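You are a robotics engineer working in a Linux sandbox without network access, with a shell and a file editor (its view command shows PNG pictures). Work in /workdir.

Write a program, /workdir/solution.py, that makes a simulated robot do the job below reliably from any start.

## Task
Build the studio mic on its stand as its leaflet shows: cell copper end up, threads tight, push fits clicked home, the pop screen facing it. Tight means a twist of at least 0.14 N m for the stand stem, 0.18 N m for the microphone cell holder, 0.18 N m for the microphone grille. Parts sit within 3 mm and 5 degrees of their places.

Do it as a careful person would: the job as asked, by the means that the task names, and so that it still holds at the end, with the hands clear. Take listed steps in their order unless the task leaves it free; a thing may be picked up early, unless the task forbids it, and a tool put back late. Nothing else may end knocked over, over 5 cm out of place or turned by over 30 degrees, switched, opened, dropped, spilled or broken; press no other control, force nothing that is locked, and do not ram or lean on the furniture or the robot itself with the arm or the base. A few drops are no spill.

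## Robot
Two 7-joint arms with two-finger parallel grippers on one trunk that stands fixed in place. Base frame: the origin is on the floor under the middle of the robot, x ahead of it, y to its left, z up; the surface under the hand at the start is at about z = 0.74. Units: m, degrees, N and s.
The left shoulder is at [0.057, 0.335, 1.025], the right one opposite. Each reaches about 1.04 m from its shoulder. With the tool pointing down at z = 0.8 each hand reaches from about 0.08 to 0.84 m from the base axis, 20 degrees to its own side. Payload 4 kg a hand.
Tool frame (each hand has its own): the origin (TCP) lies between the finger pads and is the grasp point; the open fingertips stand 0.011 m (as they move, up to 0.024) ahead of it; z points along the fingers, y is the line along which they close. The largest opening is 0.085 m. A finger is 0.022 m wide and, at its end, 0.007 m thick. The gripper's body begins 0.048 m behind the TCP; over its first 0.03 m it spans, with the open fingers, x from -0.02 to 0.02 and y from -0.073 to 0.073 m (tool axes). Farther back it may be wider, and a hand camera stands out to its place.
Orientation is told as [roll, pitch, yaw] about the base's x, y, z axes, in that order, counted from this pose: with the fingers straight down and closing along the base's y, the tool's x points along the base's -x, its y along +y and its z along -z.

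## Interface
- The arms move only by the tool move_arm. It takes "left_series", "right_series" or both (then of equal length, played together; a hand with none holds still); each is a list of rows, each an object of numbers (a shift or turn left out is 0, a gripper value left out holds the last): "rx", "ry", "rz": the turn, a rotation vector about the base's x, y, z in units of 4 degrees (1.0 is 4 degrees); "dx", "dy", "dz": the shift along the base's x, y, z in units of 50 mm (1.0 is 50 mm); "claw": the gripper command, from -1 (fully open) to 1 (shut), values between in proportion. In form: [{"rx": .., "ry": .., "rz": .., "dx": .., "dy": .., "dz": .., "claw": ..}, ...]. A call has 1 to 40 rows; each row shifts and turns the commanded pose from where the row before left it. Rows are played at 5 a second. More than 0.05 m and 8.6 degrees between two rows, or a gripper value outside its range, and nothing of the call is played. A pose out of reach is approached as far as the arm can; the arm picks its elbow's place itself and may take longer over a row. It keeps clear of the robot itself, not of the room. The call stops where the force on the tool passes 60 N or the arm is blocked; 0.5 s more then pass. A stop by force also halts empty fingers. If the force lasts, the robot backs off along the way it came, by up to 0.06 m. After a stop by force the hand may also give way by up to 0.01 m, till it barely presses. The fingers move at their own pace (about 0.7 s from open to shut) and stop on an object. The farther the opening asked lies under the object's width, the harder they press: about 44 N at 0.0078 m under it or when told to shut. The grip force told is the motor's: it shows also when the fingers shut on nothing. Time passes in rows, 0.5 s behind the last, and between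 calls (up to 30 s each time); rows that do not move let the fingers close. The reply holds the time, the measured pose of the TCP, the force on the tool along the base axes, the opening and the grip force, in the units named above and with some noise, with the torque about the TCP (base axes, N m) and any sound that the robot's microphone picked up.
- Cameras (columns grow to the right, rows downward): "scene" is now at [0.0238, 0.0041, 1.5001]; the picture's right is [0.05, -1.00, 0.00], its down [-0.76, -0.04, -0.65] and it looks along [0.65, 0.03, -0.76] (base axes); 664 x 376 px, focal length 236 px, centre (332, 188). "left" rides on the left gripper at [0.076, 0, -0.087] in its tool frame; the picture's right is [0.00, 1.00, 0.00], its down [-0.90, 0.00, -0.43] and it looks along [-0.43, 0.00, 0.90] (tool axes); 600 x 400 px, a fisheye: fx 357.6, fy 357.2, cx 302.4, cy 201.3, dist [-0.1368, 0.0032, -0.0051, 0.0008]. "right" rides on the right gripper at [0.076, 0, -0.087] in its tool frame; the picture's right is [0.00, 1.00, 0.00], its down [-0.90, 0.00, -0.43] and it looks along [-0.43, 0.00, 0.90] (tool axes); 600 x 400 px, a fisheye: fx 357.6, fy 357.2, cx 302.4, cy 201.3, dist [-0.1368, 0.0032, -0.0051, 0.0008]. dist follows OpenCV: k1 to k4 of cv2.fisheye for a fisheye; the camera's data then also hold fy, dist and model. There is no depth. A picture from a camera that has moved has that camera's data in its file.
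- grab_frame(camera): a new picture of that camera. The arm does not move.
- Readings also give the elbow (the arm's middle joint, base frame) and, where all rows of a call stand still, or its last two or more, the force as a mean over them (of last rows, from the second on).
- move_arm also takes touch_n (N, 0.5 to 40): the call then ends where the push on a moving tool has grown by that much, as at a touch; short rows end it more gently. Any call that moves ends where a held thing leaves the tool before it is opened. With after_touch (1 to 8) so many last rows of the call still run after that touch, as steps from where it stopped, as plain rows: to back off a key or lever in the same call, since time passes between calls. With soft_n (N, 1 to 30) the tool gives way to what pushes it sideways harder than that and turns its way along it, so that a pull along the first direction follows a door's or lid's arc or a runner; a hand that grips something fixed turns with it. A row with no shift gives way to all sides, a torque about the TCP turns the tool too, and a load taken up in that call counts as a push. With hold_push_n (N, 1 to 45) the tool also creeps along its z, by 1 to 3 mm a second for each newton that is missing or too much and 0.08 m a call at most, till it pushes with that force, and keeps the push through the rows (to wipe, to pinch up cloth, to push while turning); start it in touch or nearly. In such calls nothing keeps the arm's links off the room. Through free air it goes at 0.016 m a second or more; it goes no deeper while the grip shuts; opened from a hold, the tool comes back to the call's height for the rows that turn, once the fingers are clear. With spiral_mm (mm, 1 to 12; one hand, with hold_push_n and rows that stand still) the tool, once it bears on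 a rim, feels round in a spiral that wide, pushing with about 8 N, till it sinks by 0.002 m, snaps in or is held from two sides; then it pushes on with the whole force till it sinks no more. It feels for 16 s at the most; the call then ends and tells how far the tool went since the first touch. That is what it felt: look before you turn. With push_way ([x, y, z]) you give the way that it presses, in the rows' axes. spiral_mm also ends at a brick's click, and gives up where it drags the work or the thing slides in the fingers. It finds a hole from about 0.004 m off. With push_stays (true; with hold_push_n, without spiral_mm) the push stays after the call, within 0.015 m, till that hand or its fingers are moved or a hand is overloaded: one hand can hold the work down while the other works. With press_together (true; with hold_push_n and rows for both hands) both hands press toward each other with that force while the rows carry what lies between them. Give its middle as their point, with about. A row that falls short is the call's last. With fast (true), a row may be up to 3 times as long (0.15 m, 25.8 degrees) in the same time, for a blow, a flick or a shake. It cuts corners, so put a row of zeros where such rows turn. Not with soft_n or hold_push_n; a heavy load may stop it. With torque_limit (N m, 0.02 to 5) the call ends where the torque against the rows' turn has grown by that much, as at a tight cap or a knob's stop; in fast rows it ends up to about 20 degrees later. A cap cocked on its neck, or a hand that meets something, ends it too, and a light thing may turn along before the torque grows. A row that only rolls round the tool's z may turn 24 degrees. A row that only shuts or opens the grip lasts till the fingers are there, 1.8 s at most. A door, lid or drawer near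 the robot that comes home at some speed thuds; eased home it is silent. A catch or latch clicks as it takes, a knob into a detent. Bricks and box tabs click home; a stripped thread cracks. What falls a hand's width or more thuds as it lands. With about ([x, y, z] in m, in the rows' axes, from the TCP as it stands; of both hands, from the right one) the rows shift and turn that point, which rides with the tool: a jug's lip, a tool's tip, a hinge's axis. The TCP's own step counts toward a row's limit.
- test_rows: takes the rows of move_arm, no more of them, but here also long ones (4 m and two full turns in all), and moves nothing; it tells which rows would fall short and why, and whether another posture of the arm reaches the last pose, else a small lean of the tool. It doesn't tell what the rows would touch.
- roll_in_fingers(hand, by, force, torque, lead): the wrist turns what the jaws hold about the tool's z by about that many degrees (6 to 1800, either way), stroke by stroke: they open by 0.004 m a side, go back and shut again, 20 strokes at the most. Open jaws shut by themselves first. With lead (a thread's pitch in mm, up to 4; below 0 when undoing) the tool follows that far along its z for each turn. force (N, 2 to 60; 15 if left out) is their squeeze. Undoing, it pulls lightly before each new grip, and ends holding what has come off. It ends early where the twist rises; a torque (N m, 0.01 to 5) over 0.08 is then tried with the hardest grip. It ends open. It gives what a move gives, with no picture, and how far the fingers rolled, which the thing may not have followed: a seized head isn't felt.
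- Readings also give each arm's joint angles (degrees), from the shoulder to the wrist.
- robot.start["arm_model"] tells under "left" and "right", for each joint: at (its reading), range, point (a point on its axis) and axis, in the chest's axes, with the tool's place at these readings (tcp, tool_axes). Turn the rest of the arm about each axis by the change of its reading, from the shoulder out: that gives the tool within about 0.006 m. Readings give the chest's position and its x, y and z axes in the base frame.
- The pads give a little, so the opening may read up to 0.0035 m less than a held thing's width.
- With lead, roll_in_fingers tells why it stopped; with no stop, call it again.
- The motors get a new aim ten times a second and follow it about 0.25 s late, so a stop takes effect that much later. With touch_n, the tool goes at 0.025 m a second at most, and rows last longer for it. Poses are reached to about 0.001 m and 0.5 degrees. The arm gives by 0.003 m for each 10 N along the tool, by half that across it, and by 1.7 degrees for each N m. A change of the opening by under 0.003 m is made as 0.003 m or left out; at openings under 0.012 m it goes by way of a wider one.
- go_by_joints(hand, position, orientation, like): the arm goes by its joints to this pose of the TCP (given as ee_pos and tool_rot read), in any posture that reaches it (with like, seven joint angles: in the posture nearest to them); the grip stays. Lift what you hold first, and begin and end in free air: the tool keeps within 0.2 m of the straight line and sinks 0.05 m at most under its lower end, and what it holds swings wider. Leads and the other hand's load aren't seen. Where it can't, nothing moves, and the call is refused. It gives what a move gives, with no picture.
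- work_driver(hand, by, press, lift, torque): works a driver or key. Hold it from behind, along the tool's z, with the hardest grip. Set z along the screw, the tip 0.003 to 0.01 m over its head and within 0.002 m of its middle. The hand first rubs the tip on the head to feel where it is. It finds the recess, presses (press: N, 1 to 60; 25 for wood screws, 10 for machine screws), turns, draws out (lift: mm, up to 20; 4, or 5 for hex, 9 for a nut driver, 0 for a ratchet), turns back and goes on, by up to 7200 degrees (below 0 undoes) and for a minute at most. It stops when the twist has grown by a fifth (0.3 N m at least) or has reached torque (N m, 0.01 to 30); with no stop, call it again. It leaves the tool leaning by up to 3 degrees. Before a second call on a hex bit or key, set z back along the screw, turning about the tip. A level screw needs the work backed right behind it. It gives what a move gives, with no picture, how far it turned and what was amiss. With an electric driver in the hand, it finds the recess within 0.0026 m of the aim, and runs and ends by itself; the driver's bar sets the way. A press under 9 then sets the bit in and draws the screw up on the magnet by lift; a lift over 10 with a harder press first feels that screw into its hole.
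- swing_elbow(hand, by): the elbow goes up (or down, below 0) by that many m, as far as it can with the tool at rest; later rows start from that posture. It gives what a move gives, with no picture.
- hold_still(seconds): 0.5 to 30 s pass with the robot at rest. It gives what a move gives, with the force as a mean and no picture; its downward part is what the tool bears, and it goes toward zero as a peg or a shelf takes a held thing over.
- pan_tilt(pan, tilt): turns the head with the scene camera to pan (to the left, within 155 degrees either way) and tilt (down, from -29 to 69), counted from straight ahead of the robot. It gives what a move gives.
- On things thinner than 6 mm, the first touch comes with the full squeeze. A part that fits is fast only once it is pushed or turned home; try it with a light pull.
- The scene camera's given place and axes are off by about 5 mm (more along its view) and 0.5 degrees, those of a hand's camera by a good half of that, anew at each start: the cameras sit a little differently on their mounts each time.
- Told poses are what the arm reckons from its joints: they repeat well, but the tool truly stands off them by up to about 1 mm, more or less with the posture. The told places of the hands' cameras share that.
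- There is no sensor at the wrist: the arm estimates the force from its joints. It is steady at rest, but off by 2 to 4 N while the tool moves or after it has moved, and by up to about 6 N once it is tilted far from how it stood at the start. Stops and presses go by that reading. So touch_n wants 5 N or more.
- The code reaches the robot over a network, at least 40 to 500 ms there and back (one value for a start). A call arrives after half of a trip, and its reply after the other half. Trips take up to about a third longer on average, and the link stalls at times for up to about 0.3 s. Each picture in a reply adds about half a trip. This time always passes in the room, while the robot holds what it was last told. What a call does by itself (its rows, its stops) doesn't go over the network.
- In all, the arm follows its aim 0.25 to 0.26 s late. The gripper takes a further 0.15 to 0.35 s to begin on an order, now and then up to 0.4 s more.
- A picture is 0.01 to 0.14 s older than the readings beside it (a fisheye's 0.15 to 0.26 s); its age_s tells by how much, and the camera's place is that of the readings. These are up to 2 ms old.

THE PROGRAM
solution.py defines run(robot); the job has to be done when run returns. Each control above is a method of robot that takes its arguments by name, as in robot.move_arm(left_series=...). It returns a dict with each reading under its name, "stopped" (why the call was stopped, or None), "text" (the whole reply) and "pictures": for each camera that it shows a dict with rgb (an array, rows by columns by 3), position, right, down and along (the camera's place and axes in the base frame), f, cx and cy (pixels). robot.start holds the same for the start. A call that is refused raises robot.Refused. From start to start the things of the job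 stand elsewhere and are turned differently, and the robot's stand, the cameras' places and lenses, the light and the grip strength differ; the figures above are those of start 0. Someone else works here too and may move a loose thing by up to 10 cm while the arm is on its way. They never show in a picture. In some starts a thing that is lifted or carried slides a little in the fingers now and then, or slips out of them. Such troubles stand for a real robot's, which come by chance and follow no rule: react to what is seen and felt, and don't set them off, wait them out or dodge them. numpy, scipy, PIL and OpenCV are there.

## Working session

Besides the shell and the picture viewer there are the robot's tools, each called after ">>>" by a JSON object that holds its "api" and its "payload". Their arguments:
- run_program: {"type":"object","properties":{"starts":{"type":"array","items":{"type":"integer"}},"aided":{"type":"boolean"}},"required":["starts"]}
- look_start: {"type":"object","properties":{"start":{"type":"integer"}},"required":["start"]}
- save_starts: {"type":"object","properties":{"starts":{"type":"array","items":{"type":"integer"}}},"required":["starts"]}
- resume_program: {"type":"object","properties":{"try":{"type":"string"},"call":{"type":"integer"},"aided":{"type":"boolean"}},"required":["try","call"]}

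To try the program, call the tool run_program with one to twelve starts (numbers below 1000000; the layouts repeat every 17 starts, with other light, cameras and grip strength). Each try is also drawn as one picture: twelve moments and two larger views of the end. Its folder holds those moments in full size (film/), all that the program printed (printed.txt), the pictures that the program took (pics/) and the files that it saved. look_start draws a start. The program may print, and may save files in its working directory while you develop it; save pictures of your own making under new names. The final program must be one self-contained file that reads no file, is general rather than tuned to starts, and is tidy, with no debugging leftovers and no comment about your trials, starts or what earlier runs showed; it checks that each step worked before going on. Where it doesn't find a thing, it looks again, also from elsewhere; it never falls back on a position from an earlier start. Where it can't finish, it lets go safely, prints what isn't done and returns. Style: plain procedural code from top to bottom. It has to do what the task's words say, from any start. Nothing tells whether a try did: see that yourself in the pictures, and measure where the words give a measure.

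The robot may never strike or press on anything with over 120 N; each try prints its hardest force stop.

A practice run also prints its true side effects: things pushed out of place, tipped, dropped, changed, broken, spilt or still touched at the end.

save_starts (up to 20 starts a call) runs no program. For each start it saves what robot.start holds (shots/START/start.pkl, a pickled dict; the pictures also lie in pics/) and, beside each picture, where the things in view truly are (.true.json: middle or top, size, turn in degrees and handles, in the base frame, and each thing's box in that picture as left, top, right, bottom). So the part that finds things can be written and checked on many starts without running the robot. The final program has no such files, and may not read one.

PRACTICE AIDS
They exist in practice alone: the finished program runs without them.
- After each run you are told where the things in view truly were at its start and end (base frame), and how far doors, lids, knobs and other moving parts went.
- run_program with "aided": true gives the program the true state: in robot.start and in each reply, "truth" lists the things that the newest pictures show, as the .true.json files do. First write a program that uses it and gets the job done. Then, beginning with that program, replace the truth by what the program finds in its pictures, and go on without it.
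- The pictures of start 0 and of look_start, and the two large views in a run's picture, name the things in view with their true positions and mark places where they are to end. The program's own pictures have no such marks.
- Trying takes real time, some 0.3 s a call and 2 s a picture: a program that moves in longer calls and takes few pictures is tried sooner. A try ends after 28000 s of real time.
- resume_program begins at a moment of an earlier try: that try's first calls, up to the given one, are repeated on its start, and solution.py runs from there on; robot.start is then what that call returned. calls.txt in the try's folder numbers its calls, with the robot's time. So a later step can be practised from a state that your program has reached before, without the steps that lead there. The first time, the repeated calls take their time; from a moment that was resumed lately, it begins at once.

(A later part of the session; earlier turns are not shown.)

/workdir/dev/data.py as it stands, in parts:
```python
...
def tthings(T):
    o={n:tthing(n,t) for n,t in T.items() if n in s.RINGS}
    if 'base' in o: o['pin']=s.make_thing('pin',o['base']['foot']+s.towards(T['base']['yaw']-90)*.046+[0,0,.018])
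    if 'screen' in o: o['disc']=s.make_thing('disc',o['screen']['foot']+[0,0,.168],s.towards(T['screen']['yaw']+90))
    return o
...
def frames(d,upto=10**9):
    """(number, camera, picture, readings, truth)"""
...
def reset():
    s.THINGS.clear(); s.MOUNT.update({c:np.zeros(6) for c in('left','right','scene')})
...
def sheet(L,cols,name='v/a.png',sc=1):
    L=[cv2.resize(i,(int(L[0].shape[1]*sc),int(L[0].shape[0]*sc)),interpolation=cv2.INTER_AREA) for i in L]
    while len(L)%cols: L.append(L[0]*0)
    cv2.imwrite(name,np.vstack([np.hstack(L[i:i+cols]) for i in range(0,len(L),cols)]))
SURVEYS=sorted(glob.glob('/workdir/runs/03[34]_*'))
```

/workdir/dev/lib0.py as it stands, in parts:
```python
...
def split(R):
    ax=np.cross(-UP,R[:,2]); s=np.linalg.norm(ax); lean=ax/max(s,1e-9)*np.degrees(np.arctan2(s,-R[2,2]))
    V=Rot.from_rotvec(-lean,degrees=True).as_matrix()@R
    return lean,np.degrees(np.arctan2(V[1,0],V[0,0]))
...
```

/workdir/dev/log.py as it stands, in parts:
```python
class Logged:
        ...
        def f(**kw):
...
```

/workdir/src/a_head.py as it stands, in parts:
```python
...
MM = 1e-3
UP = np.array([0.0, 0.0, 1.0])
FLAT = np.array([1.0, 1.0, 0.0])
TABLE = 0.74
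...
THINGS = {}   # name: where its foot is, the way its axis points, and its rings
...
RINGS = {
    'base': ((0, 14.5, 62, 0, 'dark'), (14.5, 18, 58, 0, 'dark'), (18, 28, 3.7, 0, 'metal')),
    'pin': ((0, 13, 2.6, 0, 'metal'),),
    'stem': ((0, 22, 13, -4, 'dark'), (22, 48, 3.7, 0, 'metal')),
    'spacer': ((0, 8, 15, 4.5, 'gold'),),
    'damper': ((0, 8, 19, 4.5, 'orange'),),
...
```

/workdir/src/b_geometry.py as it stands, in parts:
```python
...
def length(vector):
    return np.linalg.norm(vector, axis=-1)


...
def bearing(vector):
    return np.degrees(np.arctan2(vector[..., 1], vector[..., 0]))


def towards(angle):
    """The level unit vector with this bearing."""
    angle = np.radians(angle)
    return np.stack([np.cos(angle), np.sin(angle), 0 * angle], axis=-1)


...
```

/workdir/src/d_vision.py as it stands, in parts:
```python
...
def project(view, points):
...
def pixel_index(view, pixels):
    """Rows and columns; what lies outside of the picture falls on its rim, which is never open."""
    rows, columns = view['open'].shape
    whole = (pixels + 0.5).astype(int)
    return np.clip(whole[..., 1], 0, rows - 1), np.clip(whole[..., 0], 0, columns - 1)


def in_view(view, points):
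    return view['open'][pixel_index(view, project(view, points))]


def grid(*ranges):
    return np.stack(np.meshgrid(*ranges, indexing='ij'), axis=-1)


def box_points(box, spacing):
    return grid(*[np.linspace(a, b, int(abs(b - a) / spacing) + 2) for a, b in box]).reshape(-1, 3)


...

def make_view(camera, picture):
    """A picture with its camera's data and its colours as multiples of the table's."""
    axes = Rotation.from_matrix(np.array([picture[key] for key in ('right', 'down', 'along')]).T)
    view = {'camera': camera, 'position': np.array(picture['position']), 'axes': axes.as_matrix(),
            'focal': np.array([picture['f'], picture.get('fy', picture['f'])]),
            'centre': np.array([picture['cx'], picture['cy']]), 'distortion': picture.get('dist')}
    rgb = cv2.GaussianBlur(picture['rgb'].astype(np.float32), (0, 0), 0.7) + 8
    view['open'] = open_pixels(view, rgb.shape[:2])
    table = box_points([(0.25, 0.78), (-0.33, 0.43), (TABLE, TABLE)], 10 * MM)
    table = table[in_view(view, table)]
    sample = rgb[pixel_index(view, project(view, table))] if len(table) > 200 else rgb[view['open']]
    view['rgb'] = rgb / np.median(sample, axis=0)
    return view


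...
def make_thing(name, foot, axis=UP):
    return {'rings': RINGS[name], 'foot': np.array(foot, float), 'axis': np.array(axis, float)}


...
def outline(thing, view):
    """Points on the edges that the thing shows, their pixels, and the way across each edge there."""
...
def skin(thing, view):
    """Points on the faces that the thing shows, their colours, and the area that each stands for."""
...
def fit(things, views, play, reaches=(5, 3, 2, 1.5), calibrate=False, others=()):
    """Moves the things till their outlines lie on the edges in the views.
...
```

View /workdir/v/a.png

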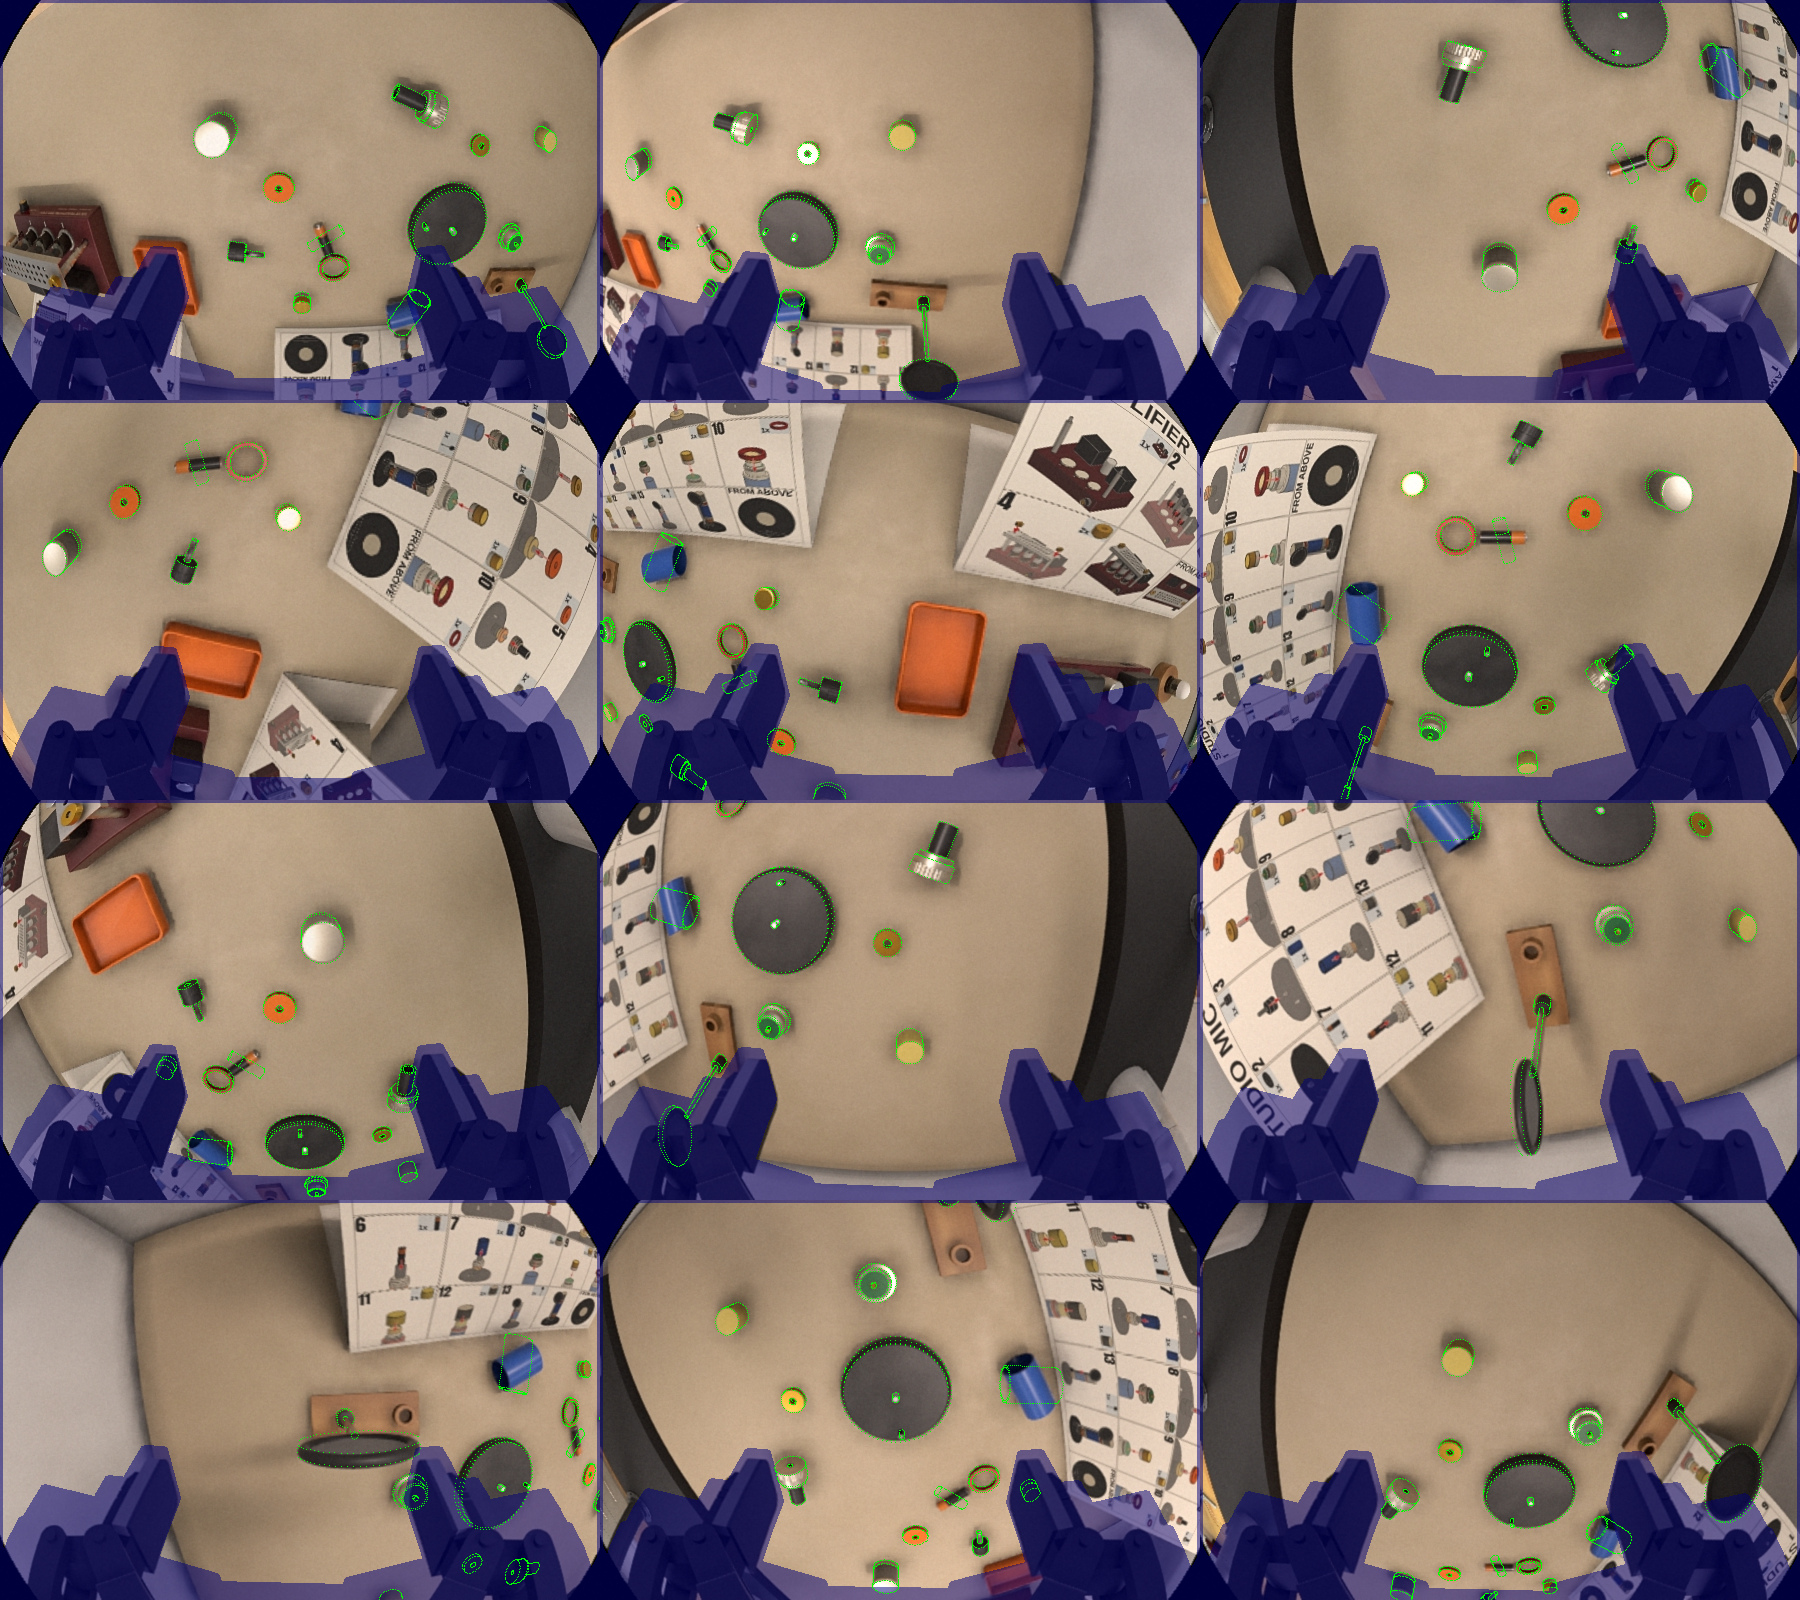

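```bash
cd /workdir; cat >> src/a_head.py <<'EOF'

# The colour that gives a thing away, and the slopes of its axis at which it can rest.
LOOKS = {
    'base': ('dark', (90,)), 'stem': ('dark', (90, 0)), 'spacer': ('gold', (90,)), 'damper': ('orange', (90, 0)),
    'holder': ('dark', (90, 0, -90)), 'cell': ('copper', (90, 0, -90)), 'sleeve': ('blue', (90, 0)),
    'preamp': ('green', (90, 28, -14, -62)), 'capsule': ('gold', (90, 0, -90)), 'ring': ('red', (90, 0)),
    'liner': ('yellow', (90, 0, -90)), 'grille': ('metal', (90, 0, -90)), 'disc': ('dark', (0,)),
}

# Logarithms of red over green and of blue over green, with the table's colour taken for white.
HUES = {'gold': (0.14, -0.7), 'yellow': (0.01, -0.38), 'orange': (0.57, -0.58), 'copper': (0.32, -0.33),
        'red': (0.62, 0.03), 'blue': (-0.43, 0.65), 'green': (-0.66, -0.22)}
CUES = [*range(8), 'dark', 'metal', 'table', *HUES]
EOF
python - <<'EOF'
import re
s=open('/workdir/src/d_vision.py').read()
s=s.replace('''def make_view(camera, picture):''','''def ramp(value, zero, one):
    return np.clip((value - zero) / (one - zero), 0, 1)


def cue_maps(rgb):
    """For each of CUES, how much every pixel shows of it: edges in eight directions, then colours."""
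    tone = np.log(rgb)
    red, blue, light = tone[..., 0] - tone[..., 1], tone[..., 2] - tone[..., 1], tone[..., 1]
    right, down = (cv2.Sobel(tone, -1, dx, 1 - dx, scale=1 / 8) for dx in (1, 0))
    power = (right ** 2 + down ** 2).sum(2) + 1e-9
    cosine, sine = (right ** 2 - down ** 2).sum(2) / power, 2 * (right * down).sum(2) / power
    steep = np.sqrt(power)
    edge = ramp(steep, 0.015, 0.06) * ramp(steep / cv2.dilate(steep, np.ones((3, 3))), 0.6, 0.9)
    maps = [cv2.dilate(edge * ramp(cosine * x + sine * y, 0.3, 0.85), np.ones((2, 2)))
            for x, y, _ in towards(np.arange(8) * 45).tolist()]
    grey = ramp(np.hypot(red + 0.04, 0.6 * (blue - 0.07)), 0.2, 0.1)
    plain = ramp(np.hypot(red + 0.02 * light, blue - 0.03 * light), 0.07, 0.03)
    maps += [grey * ramp(2 * blue - light, 0.45, 0.8),
             grey * (1 - 0.8 * plain * ramp(abs(light), 0.35, 0.15)) * ramp(light, -1.3, -0.7),
             plain * ramp(abs(light + 0.3), 0.8, 0.6)]
    for colour, hue in HUES.items():
        x, y = (np.array(hue) / np.dot(hue, hue)).tolist()
        maps.append(ramp(abs(red * x + blue * y - 1), 0.6, 0.25) * ramp(abs(red * y - blue * x), 0.3, 0.1))
        if colour == 'gold':
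            maps[-1] = np.maximum(maps[-1], 0.6 * ramp(light, 0.3, 0.45))
    return (np.array(maps) * 255).astype(np.uint8)


def make_view(camera, picture):''')
s=s.replace('''    view['rgb'] = rgb / np.median(sample, axis=0)
''','''    view['rgb'] = rgb / np.median(sample, axis=0)
    view['cues'] = cue_maps(view['rgb']) * view['open']
''')
open('/workdir/src/d_vision.py','w').write(s)
EOF
cat > src/e_find.py <<'EOF'


# ---------------------------------------------------------------- finding things

def point_on(thing, height):
    """The point of a thing's axis that is so many mm from its foot."""
    return thing['foot'] + thing['axis'] * height * MM


def middle(thing):
    return point_on(thing, (thing['rings'][0][0] + thing['rings'][-1][1]) / 2)


def likeness(thing, views, shifts=np.zeros((1, 3))):
    """How well (0 to 1) edges and colours agree with the thing, at each of these shifts."""
    found, seen = np.zeros((2, 2, len(shifts)))
    for view in views:
        edges, _, normals = outline(thing, view)
        faces, colours, areas = skin(thing, view)
        for colour in set(colours):
            areas[colours == colour] /= np.sqrt(areas[colours == colour].sum())
        groups = ((edges, np.rint(bearing(normals) / 22.5).astype(int) % 8, np.ones(len(edges))),
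                  (faces, [CUES.index(colour) for colour in colours], areas))
        for group, (points, cues, weights) in enumerate(groups):
            pixels = project(view, points)
            slopes = (project(view, points + np.eye(3)[:, None] * MM) - pixels) / MM
            rows, columns = pixel_index(view, pixels + np.tensordot(shifts, slopes, 1))
            weights = weights / max(weights.sum(), 1e-9)
            found[group] += view['cues'][cues, rows, columns] @ weights / 255
            seen[group] += view['open'][rows, columns] @ weights
    return np.sqrt((found / np.maximum(seen, 0.7)).prod(0))


def best_views(views, point, count):
    """The nearest of the views that show a point and its surroundings."""
    around = point + towards(np.arange(0, 360, 60)) * 20 * MM
    showing = [view for view in views if in_view(view, around).mean() > 0.6]
    return sorted(showing, key=lambda view: length(view['position'] - point) / view['focal'][0])[:count]


def scan(thing, views, reach):
    """The thing at the place within reach (mm) where it agrees best, with that likeness."""
    shifts = box_points([(-reach, reach), (-reach, reach), (0, 0)], 2.1)[::2] * MM
    scores = likeness(thing, views, shifts)
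    return dict(thing, foot=thing['foot'] + shifts[scores.argmax()], likeness=scores.max())


def resting(name, site, slope, heading):
    """The thing at rest on the height of the site, its telltale ring over that site."""
    rise, run = np.sin(np.radians(slope)), np.cos(np.radians(slope))
    axis = towards(heading) * run + UP * rise
    lowest = min(height * rise - ring[2] * run for ring in RINGS[name] for height in ring[:2])
    telltale = np.mean([ring[:2] for ring in RINGS[name] if ring[4] == LOOKS[name][0]])
    return make_thing(name, site - (axis * FLAT * telltale + UP * lowest) * MM, axis)


def cue_share(views, points, cue):
    """How much of a cue the views that show these points see there."""
    indices = [pixel_index(view, project(view, points)) for view in views]
    found = sum(view['cues'][CUES.index(cue)][index] / 255 for view, index in zip(views, indices))
    return found / (sum(view['open'][index] for view, index in zip(views, indices)) + 0.1 * len(views))


def sites(name, views, area):
    """The places in an area that show most of a thing's colour and that no other thing takes up."""
    cells = grid(*[np.arange(a, b, 5 * MM) for a, b in area], [TABLE])[:, :, 0]
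    heights = (180,) if name == 'disc' else (6, 18, 30, 42)
    radius = max(ring[2] for ring in RINGS[name] if ring[4] == LOOKS[name][0])
    strength = np.max([cv2.GaussianBlur(cue_share(views, cells + UP * height * MM, LOOKS[name][0]),
                                        (0, 0), radius / 8) for height in heights], axis=0)
    strength *= ramp(cv2.GaussianBlur(cue_share(views, cells, 'table'), (0, 0), 6 + radius / 10), -0.05, 0.5)
    for other in THINGS.keys() - {name, 'base', 'disc'}:
        strength[length((cells - middle(THINGS[other]))[..., :2]) < 20 * MM] = 0
    while strength.max() > 0.08:
        site = cells.reshape(-1, 3)[strength.argmax()]
        strength[length(cells - site) < (radius + 14) * MM] = 0
        on_base = name != 'base' and 'base' in THINGS and length(site - THINGS['base']['foot']) < 58 * MM
        yield site + UP * MM * (142 if name == 'disc' else 18 * on_base)


def recognise(name, site, views):
    """The posture near a site in which the thing agrees best with the views."""
    views = best_views(views, site + UP * 20 * MM, 5)
    postures = []
    for slope in LOOKS[name][1]:
        headings = range(0, 360, 360 if abs(slope) == 90 else 12)
        rough = [scan(resting(name, site, slope, heading), views[:3], 14) for heading in headings]
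        for thing in sorted(rough, key=lambda thing: -thing['likeness'])[:2]:
            if thing['likeness'] > 0.3:
                fit([thing], views, (5, 5, 0.3, 0.02, 0.02, 10))
                thing['likeness'] = likeness(thing, views)[0]
            postures.append(thing)
    return max(postures, key=lambda thing: thing['likeness'])
EOF
cat > dev/t2.py <<'EOF'
from data import *
import time,itertools
AREA=((.27,.92),(-.42,.46))
for d in (SURVEYS if len(sys.argv)<2 else SURVEYS[int(sys.argv[1])::2]):
    reset(); F=list(frames(d)); t=time.time(); V=[view(f) for f in F if f[1]!='scene']; T=tthings(F[-1][4]); o=[d[-2:],'%.0fs'%(time.time()-t)]
    for n in 'base damper ring preamp sleeve disc liner holder stem cell spacer capsule grille'.split():
        C=[s.recognise(n,p,V) for p in itertools.islice(s.sites(n,V,AREA),3)]
        k=int(np.argmax([c['likeness'] for c in C])); b=C[k]; s.THINGS[n]=b
        if n in('base','sleeve'): s.fit(list(s.THINGS.values()),V,[5,5,.2,.02,.02,5],(10,6,4,3,2,1.5),True)
        e=s.length(s.middle(b)-s.middle(T[n]))*1e3
        o.append('%s%s %.0f/%.0f'%(n[:3],'#%d'%k if k else '',b['likeness']*100,100*max([0]+[c['likeness'] for c in C if s.length(s.middle(c)-s.middle(b))>.01]))+(' ERR%.0f'%e if e>3 else '')+(' POST' if abs(b['axis'][2]-T[n]['axis'][2])>.1 else ''))
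    print(*o,'%.0fs'%(time.time()-t),flush=True)
EOF
export OMP_NUM_THREADS=1 OPENBLAS_NUM_THREADS=1; python dev/t2.py 0 & python dev/t2.py 1; wait
```

```text
34 1s bas 77/19 dam 92/50 rin#2 87/42 pre 66/0 sle 65/32 dis#2 48/46 ERR602 lin 93/49 hol#1 71/40 ste 81/42 cel 41/29 ERR141 POST spa 83/47 cap 80/51 gri 82/50 14s
35 1s bas 82/22 dam 91/61 rin 82/26 pre 72/0 sle 85/57 dis 45/40 ERR462 lin 91/41 hol#1 68/35 ste#1 75/40 cel#2 55/29 spa 82/40 cap 70/44 gri 47/46 ERR587 POST 15s
36 1s bas 75/24 dam 88/55 rin 82/26 pre 68/37 sle 79/27 dis 45/39 ERR591 lin 88/28 hol#1 73/42 ste 81/54 cel#2 51/33 spa 88/46 cap 73/60 gri 80/57 15s
37 1s bas 82/24 dam 92/62 rin 79/32 pre 57/37 sle 88/49 dis#1 46/38 ERR398 lin 93/0 hol 72/36 ste 82/47 cel#1 40/33 ERR280 POST spa 87/44 cap 73/50 gri#2 82/48 14s
38 1s bas 73/18 dam 90/61 rin#1 83/29 pre 71/0 sle 83/37 dis#1 33/30 ERR521 lin 93/0 hol#1 76/40 ste 78/50 cel 46/29 ERR297 POST spa 84/48 cap 77/49 gri#1 79/44 14s
39 1s bas 75/25 dam 83/65 rin 87/33 pre 68/40 sle 82/46 dis 36/33 ERR552 lin 92/33 hol#1 73/41 ste 80/52 cel#2 44/36 spa 86/47 cap 74/45 gri#2 82/47 14s
40 1s bas 72/26 dam 92/53 rin 41/38 ERR795 POST pre 67/0 sle 84/45 dis 46/43 ERR564 lin 91/42 hol 74/38 ste 47/44 ERR193 cel#2 57/35 spa 80/45 cap 77/45 gri#2 81/51 16s
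41 1s bas 69/22 dam 91/61 rin#1 28/27 ERR632 POST pre 74/0 sle 83/38 dis 42/37 ERR573 lin 92/45 hol 36/33 ERR404 POST ste#2 42/38 ERR191 cel 34/29 ERR301 POST spa 82/50 cap 81/54 gri#2 81/46 15s
45 1s bas 76/19 dam 91/59 rin 84/31 pre 69/0 sle 86/46 dis 50/48 ERR564 lin 91/30 hol 76/43 ste 79/48 cel#2 47/38 ERR57 POST spa 87/42 cap 73/43 gri#2 81/44 14s
42 1s bas 65/15 dam 89/58 rin#1 83/26 pre 66/38 sle 84/38 dis 40/36 ERR474 lin 90/30 hol 73/38 ste#1 36/34 ERR313 cel 33/30 ERR192 POST spa 81/44 cap 76/45 gri 48/46 ERR300 POST 15s
49 1s bas 69/21 dam 91/61 rin#2 82/28 pre 65/0 sle 85/45 dis#1 40/37 ERR460 lin 91/31 hol 39/39 ERR299 POST ste#1 47/43 ERR250 cel 72/44 spa 84/40 cap 70/42 gri#1 81/43 16s
48 1s bas 79/20 dam 92/59 rin 84/29 pre 69/37 sle 86/46 dis 50/44 ERR512 lin 91/40 hol 70/40 ste#1 79/49 cel#1 54/27 spa 86/47 cap 79/47 gri#2 84/46 16s
```

```bash
cd /workdir; cat > dev/t3.py <<'EOF'
from data import *
import time
L=[]
for d in SURVEYS[::2]:
    reset(); F=list(frames(d)); V=[view(f) for f in F]; T=tthings(F[-1][4])
    s.fit([T[n] for n in('base','ring','damper','preamp','liner','spacer','stem')],V,[5,5,.2,.02,.02,5],(10,6,4,3,2,1.5),True)
    V=[v for v in V if v['camera']!='scene']
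    t=time.time()
    cells=s.grid(np.arange(.2,1.05,.005),np.arange(-.6,.65,.005),[.74])[:,:,0]
    H=np.zeros(cells.shape[:2]); M=[cv2.medianBlur(v['cues'][s.CUES.index('table')],5)>128 for v in V]
    solid=np.ones(H.shape,bool)
    for z in np.arange(0,.3,.01):
        P=cells[solid]+[0,0,z]; cnt=sum(m[s.pixel_index(v,s.project(v,P))] for v,m in zip(V,M))
        if z==0: c0=cnt.reshape(H.shape)
        solid[solid]=cnt==0; H[solid]=z+.01
    print(time.time()-t)
    L+=[cv2.resize(cv2.applyColorMap((np.sqrt(H/.3)*255).astype(np.uint8)[::-1,::-1],cv2.COLORMAP_JET),(600,400),interpolation=0)]
    for k in (10,4):
        im=V[k]['raw'][:,:,::-1].copy(); im[M[k],1]=200; L.append(im)
sheet(L,3,sc=.75)
EOF
python dev/t3.py
```

```text
0.5020468235015869
0.6586577892303467
0.5984652042388916
0.5261073112487793
0.5528831481933594
0.5957040786743164
```

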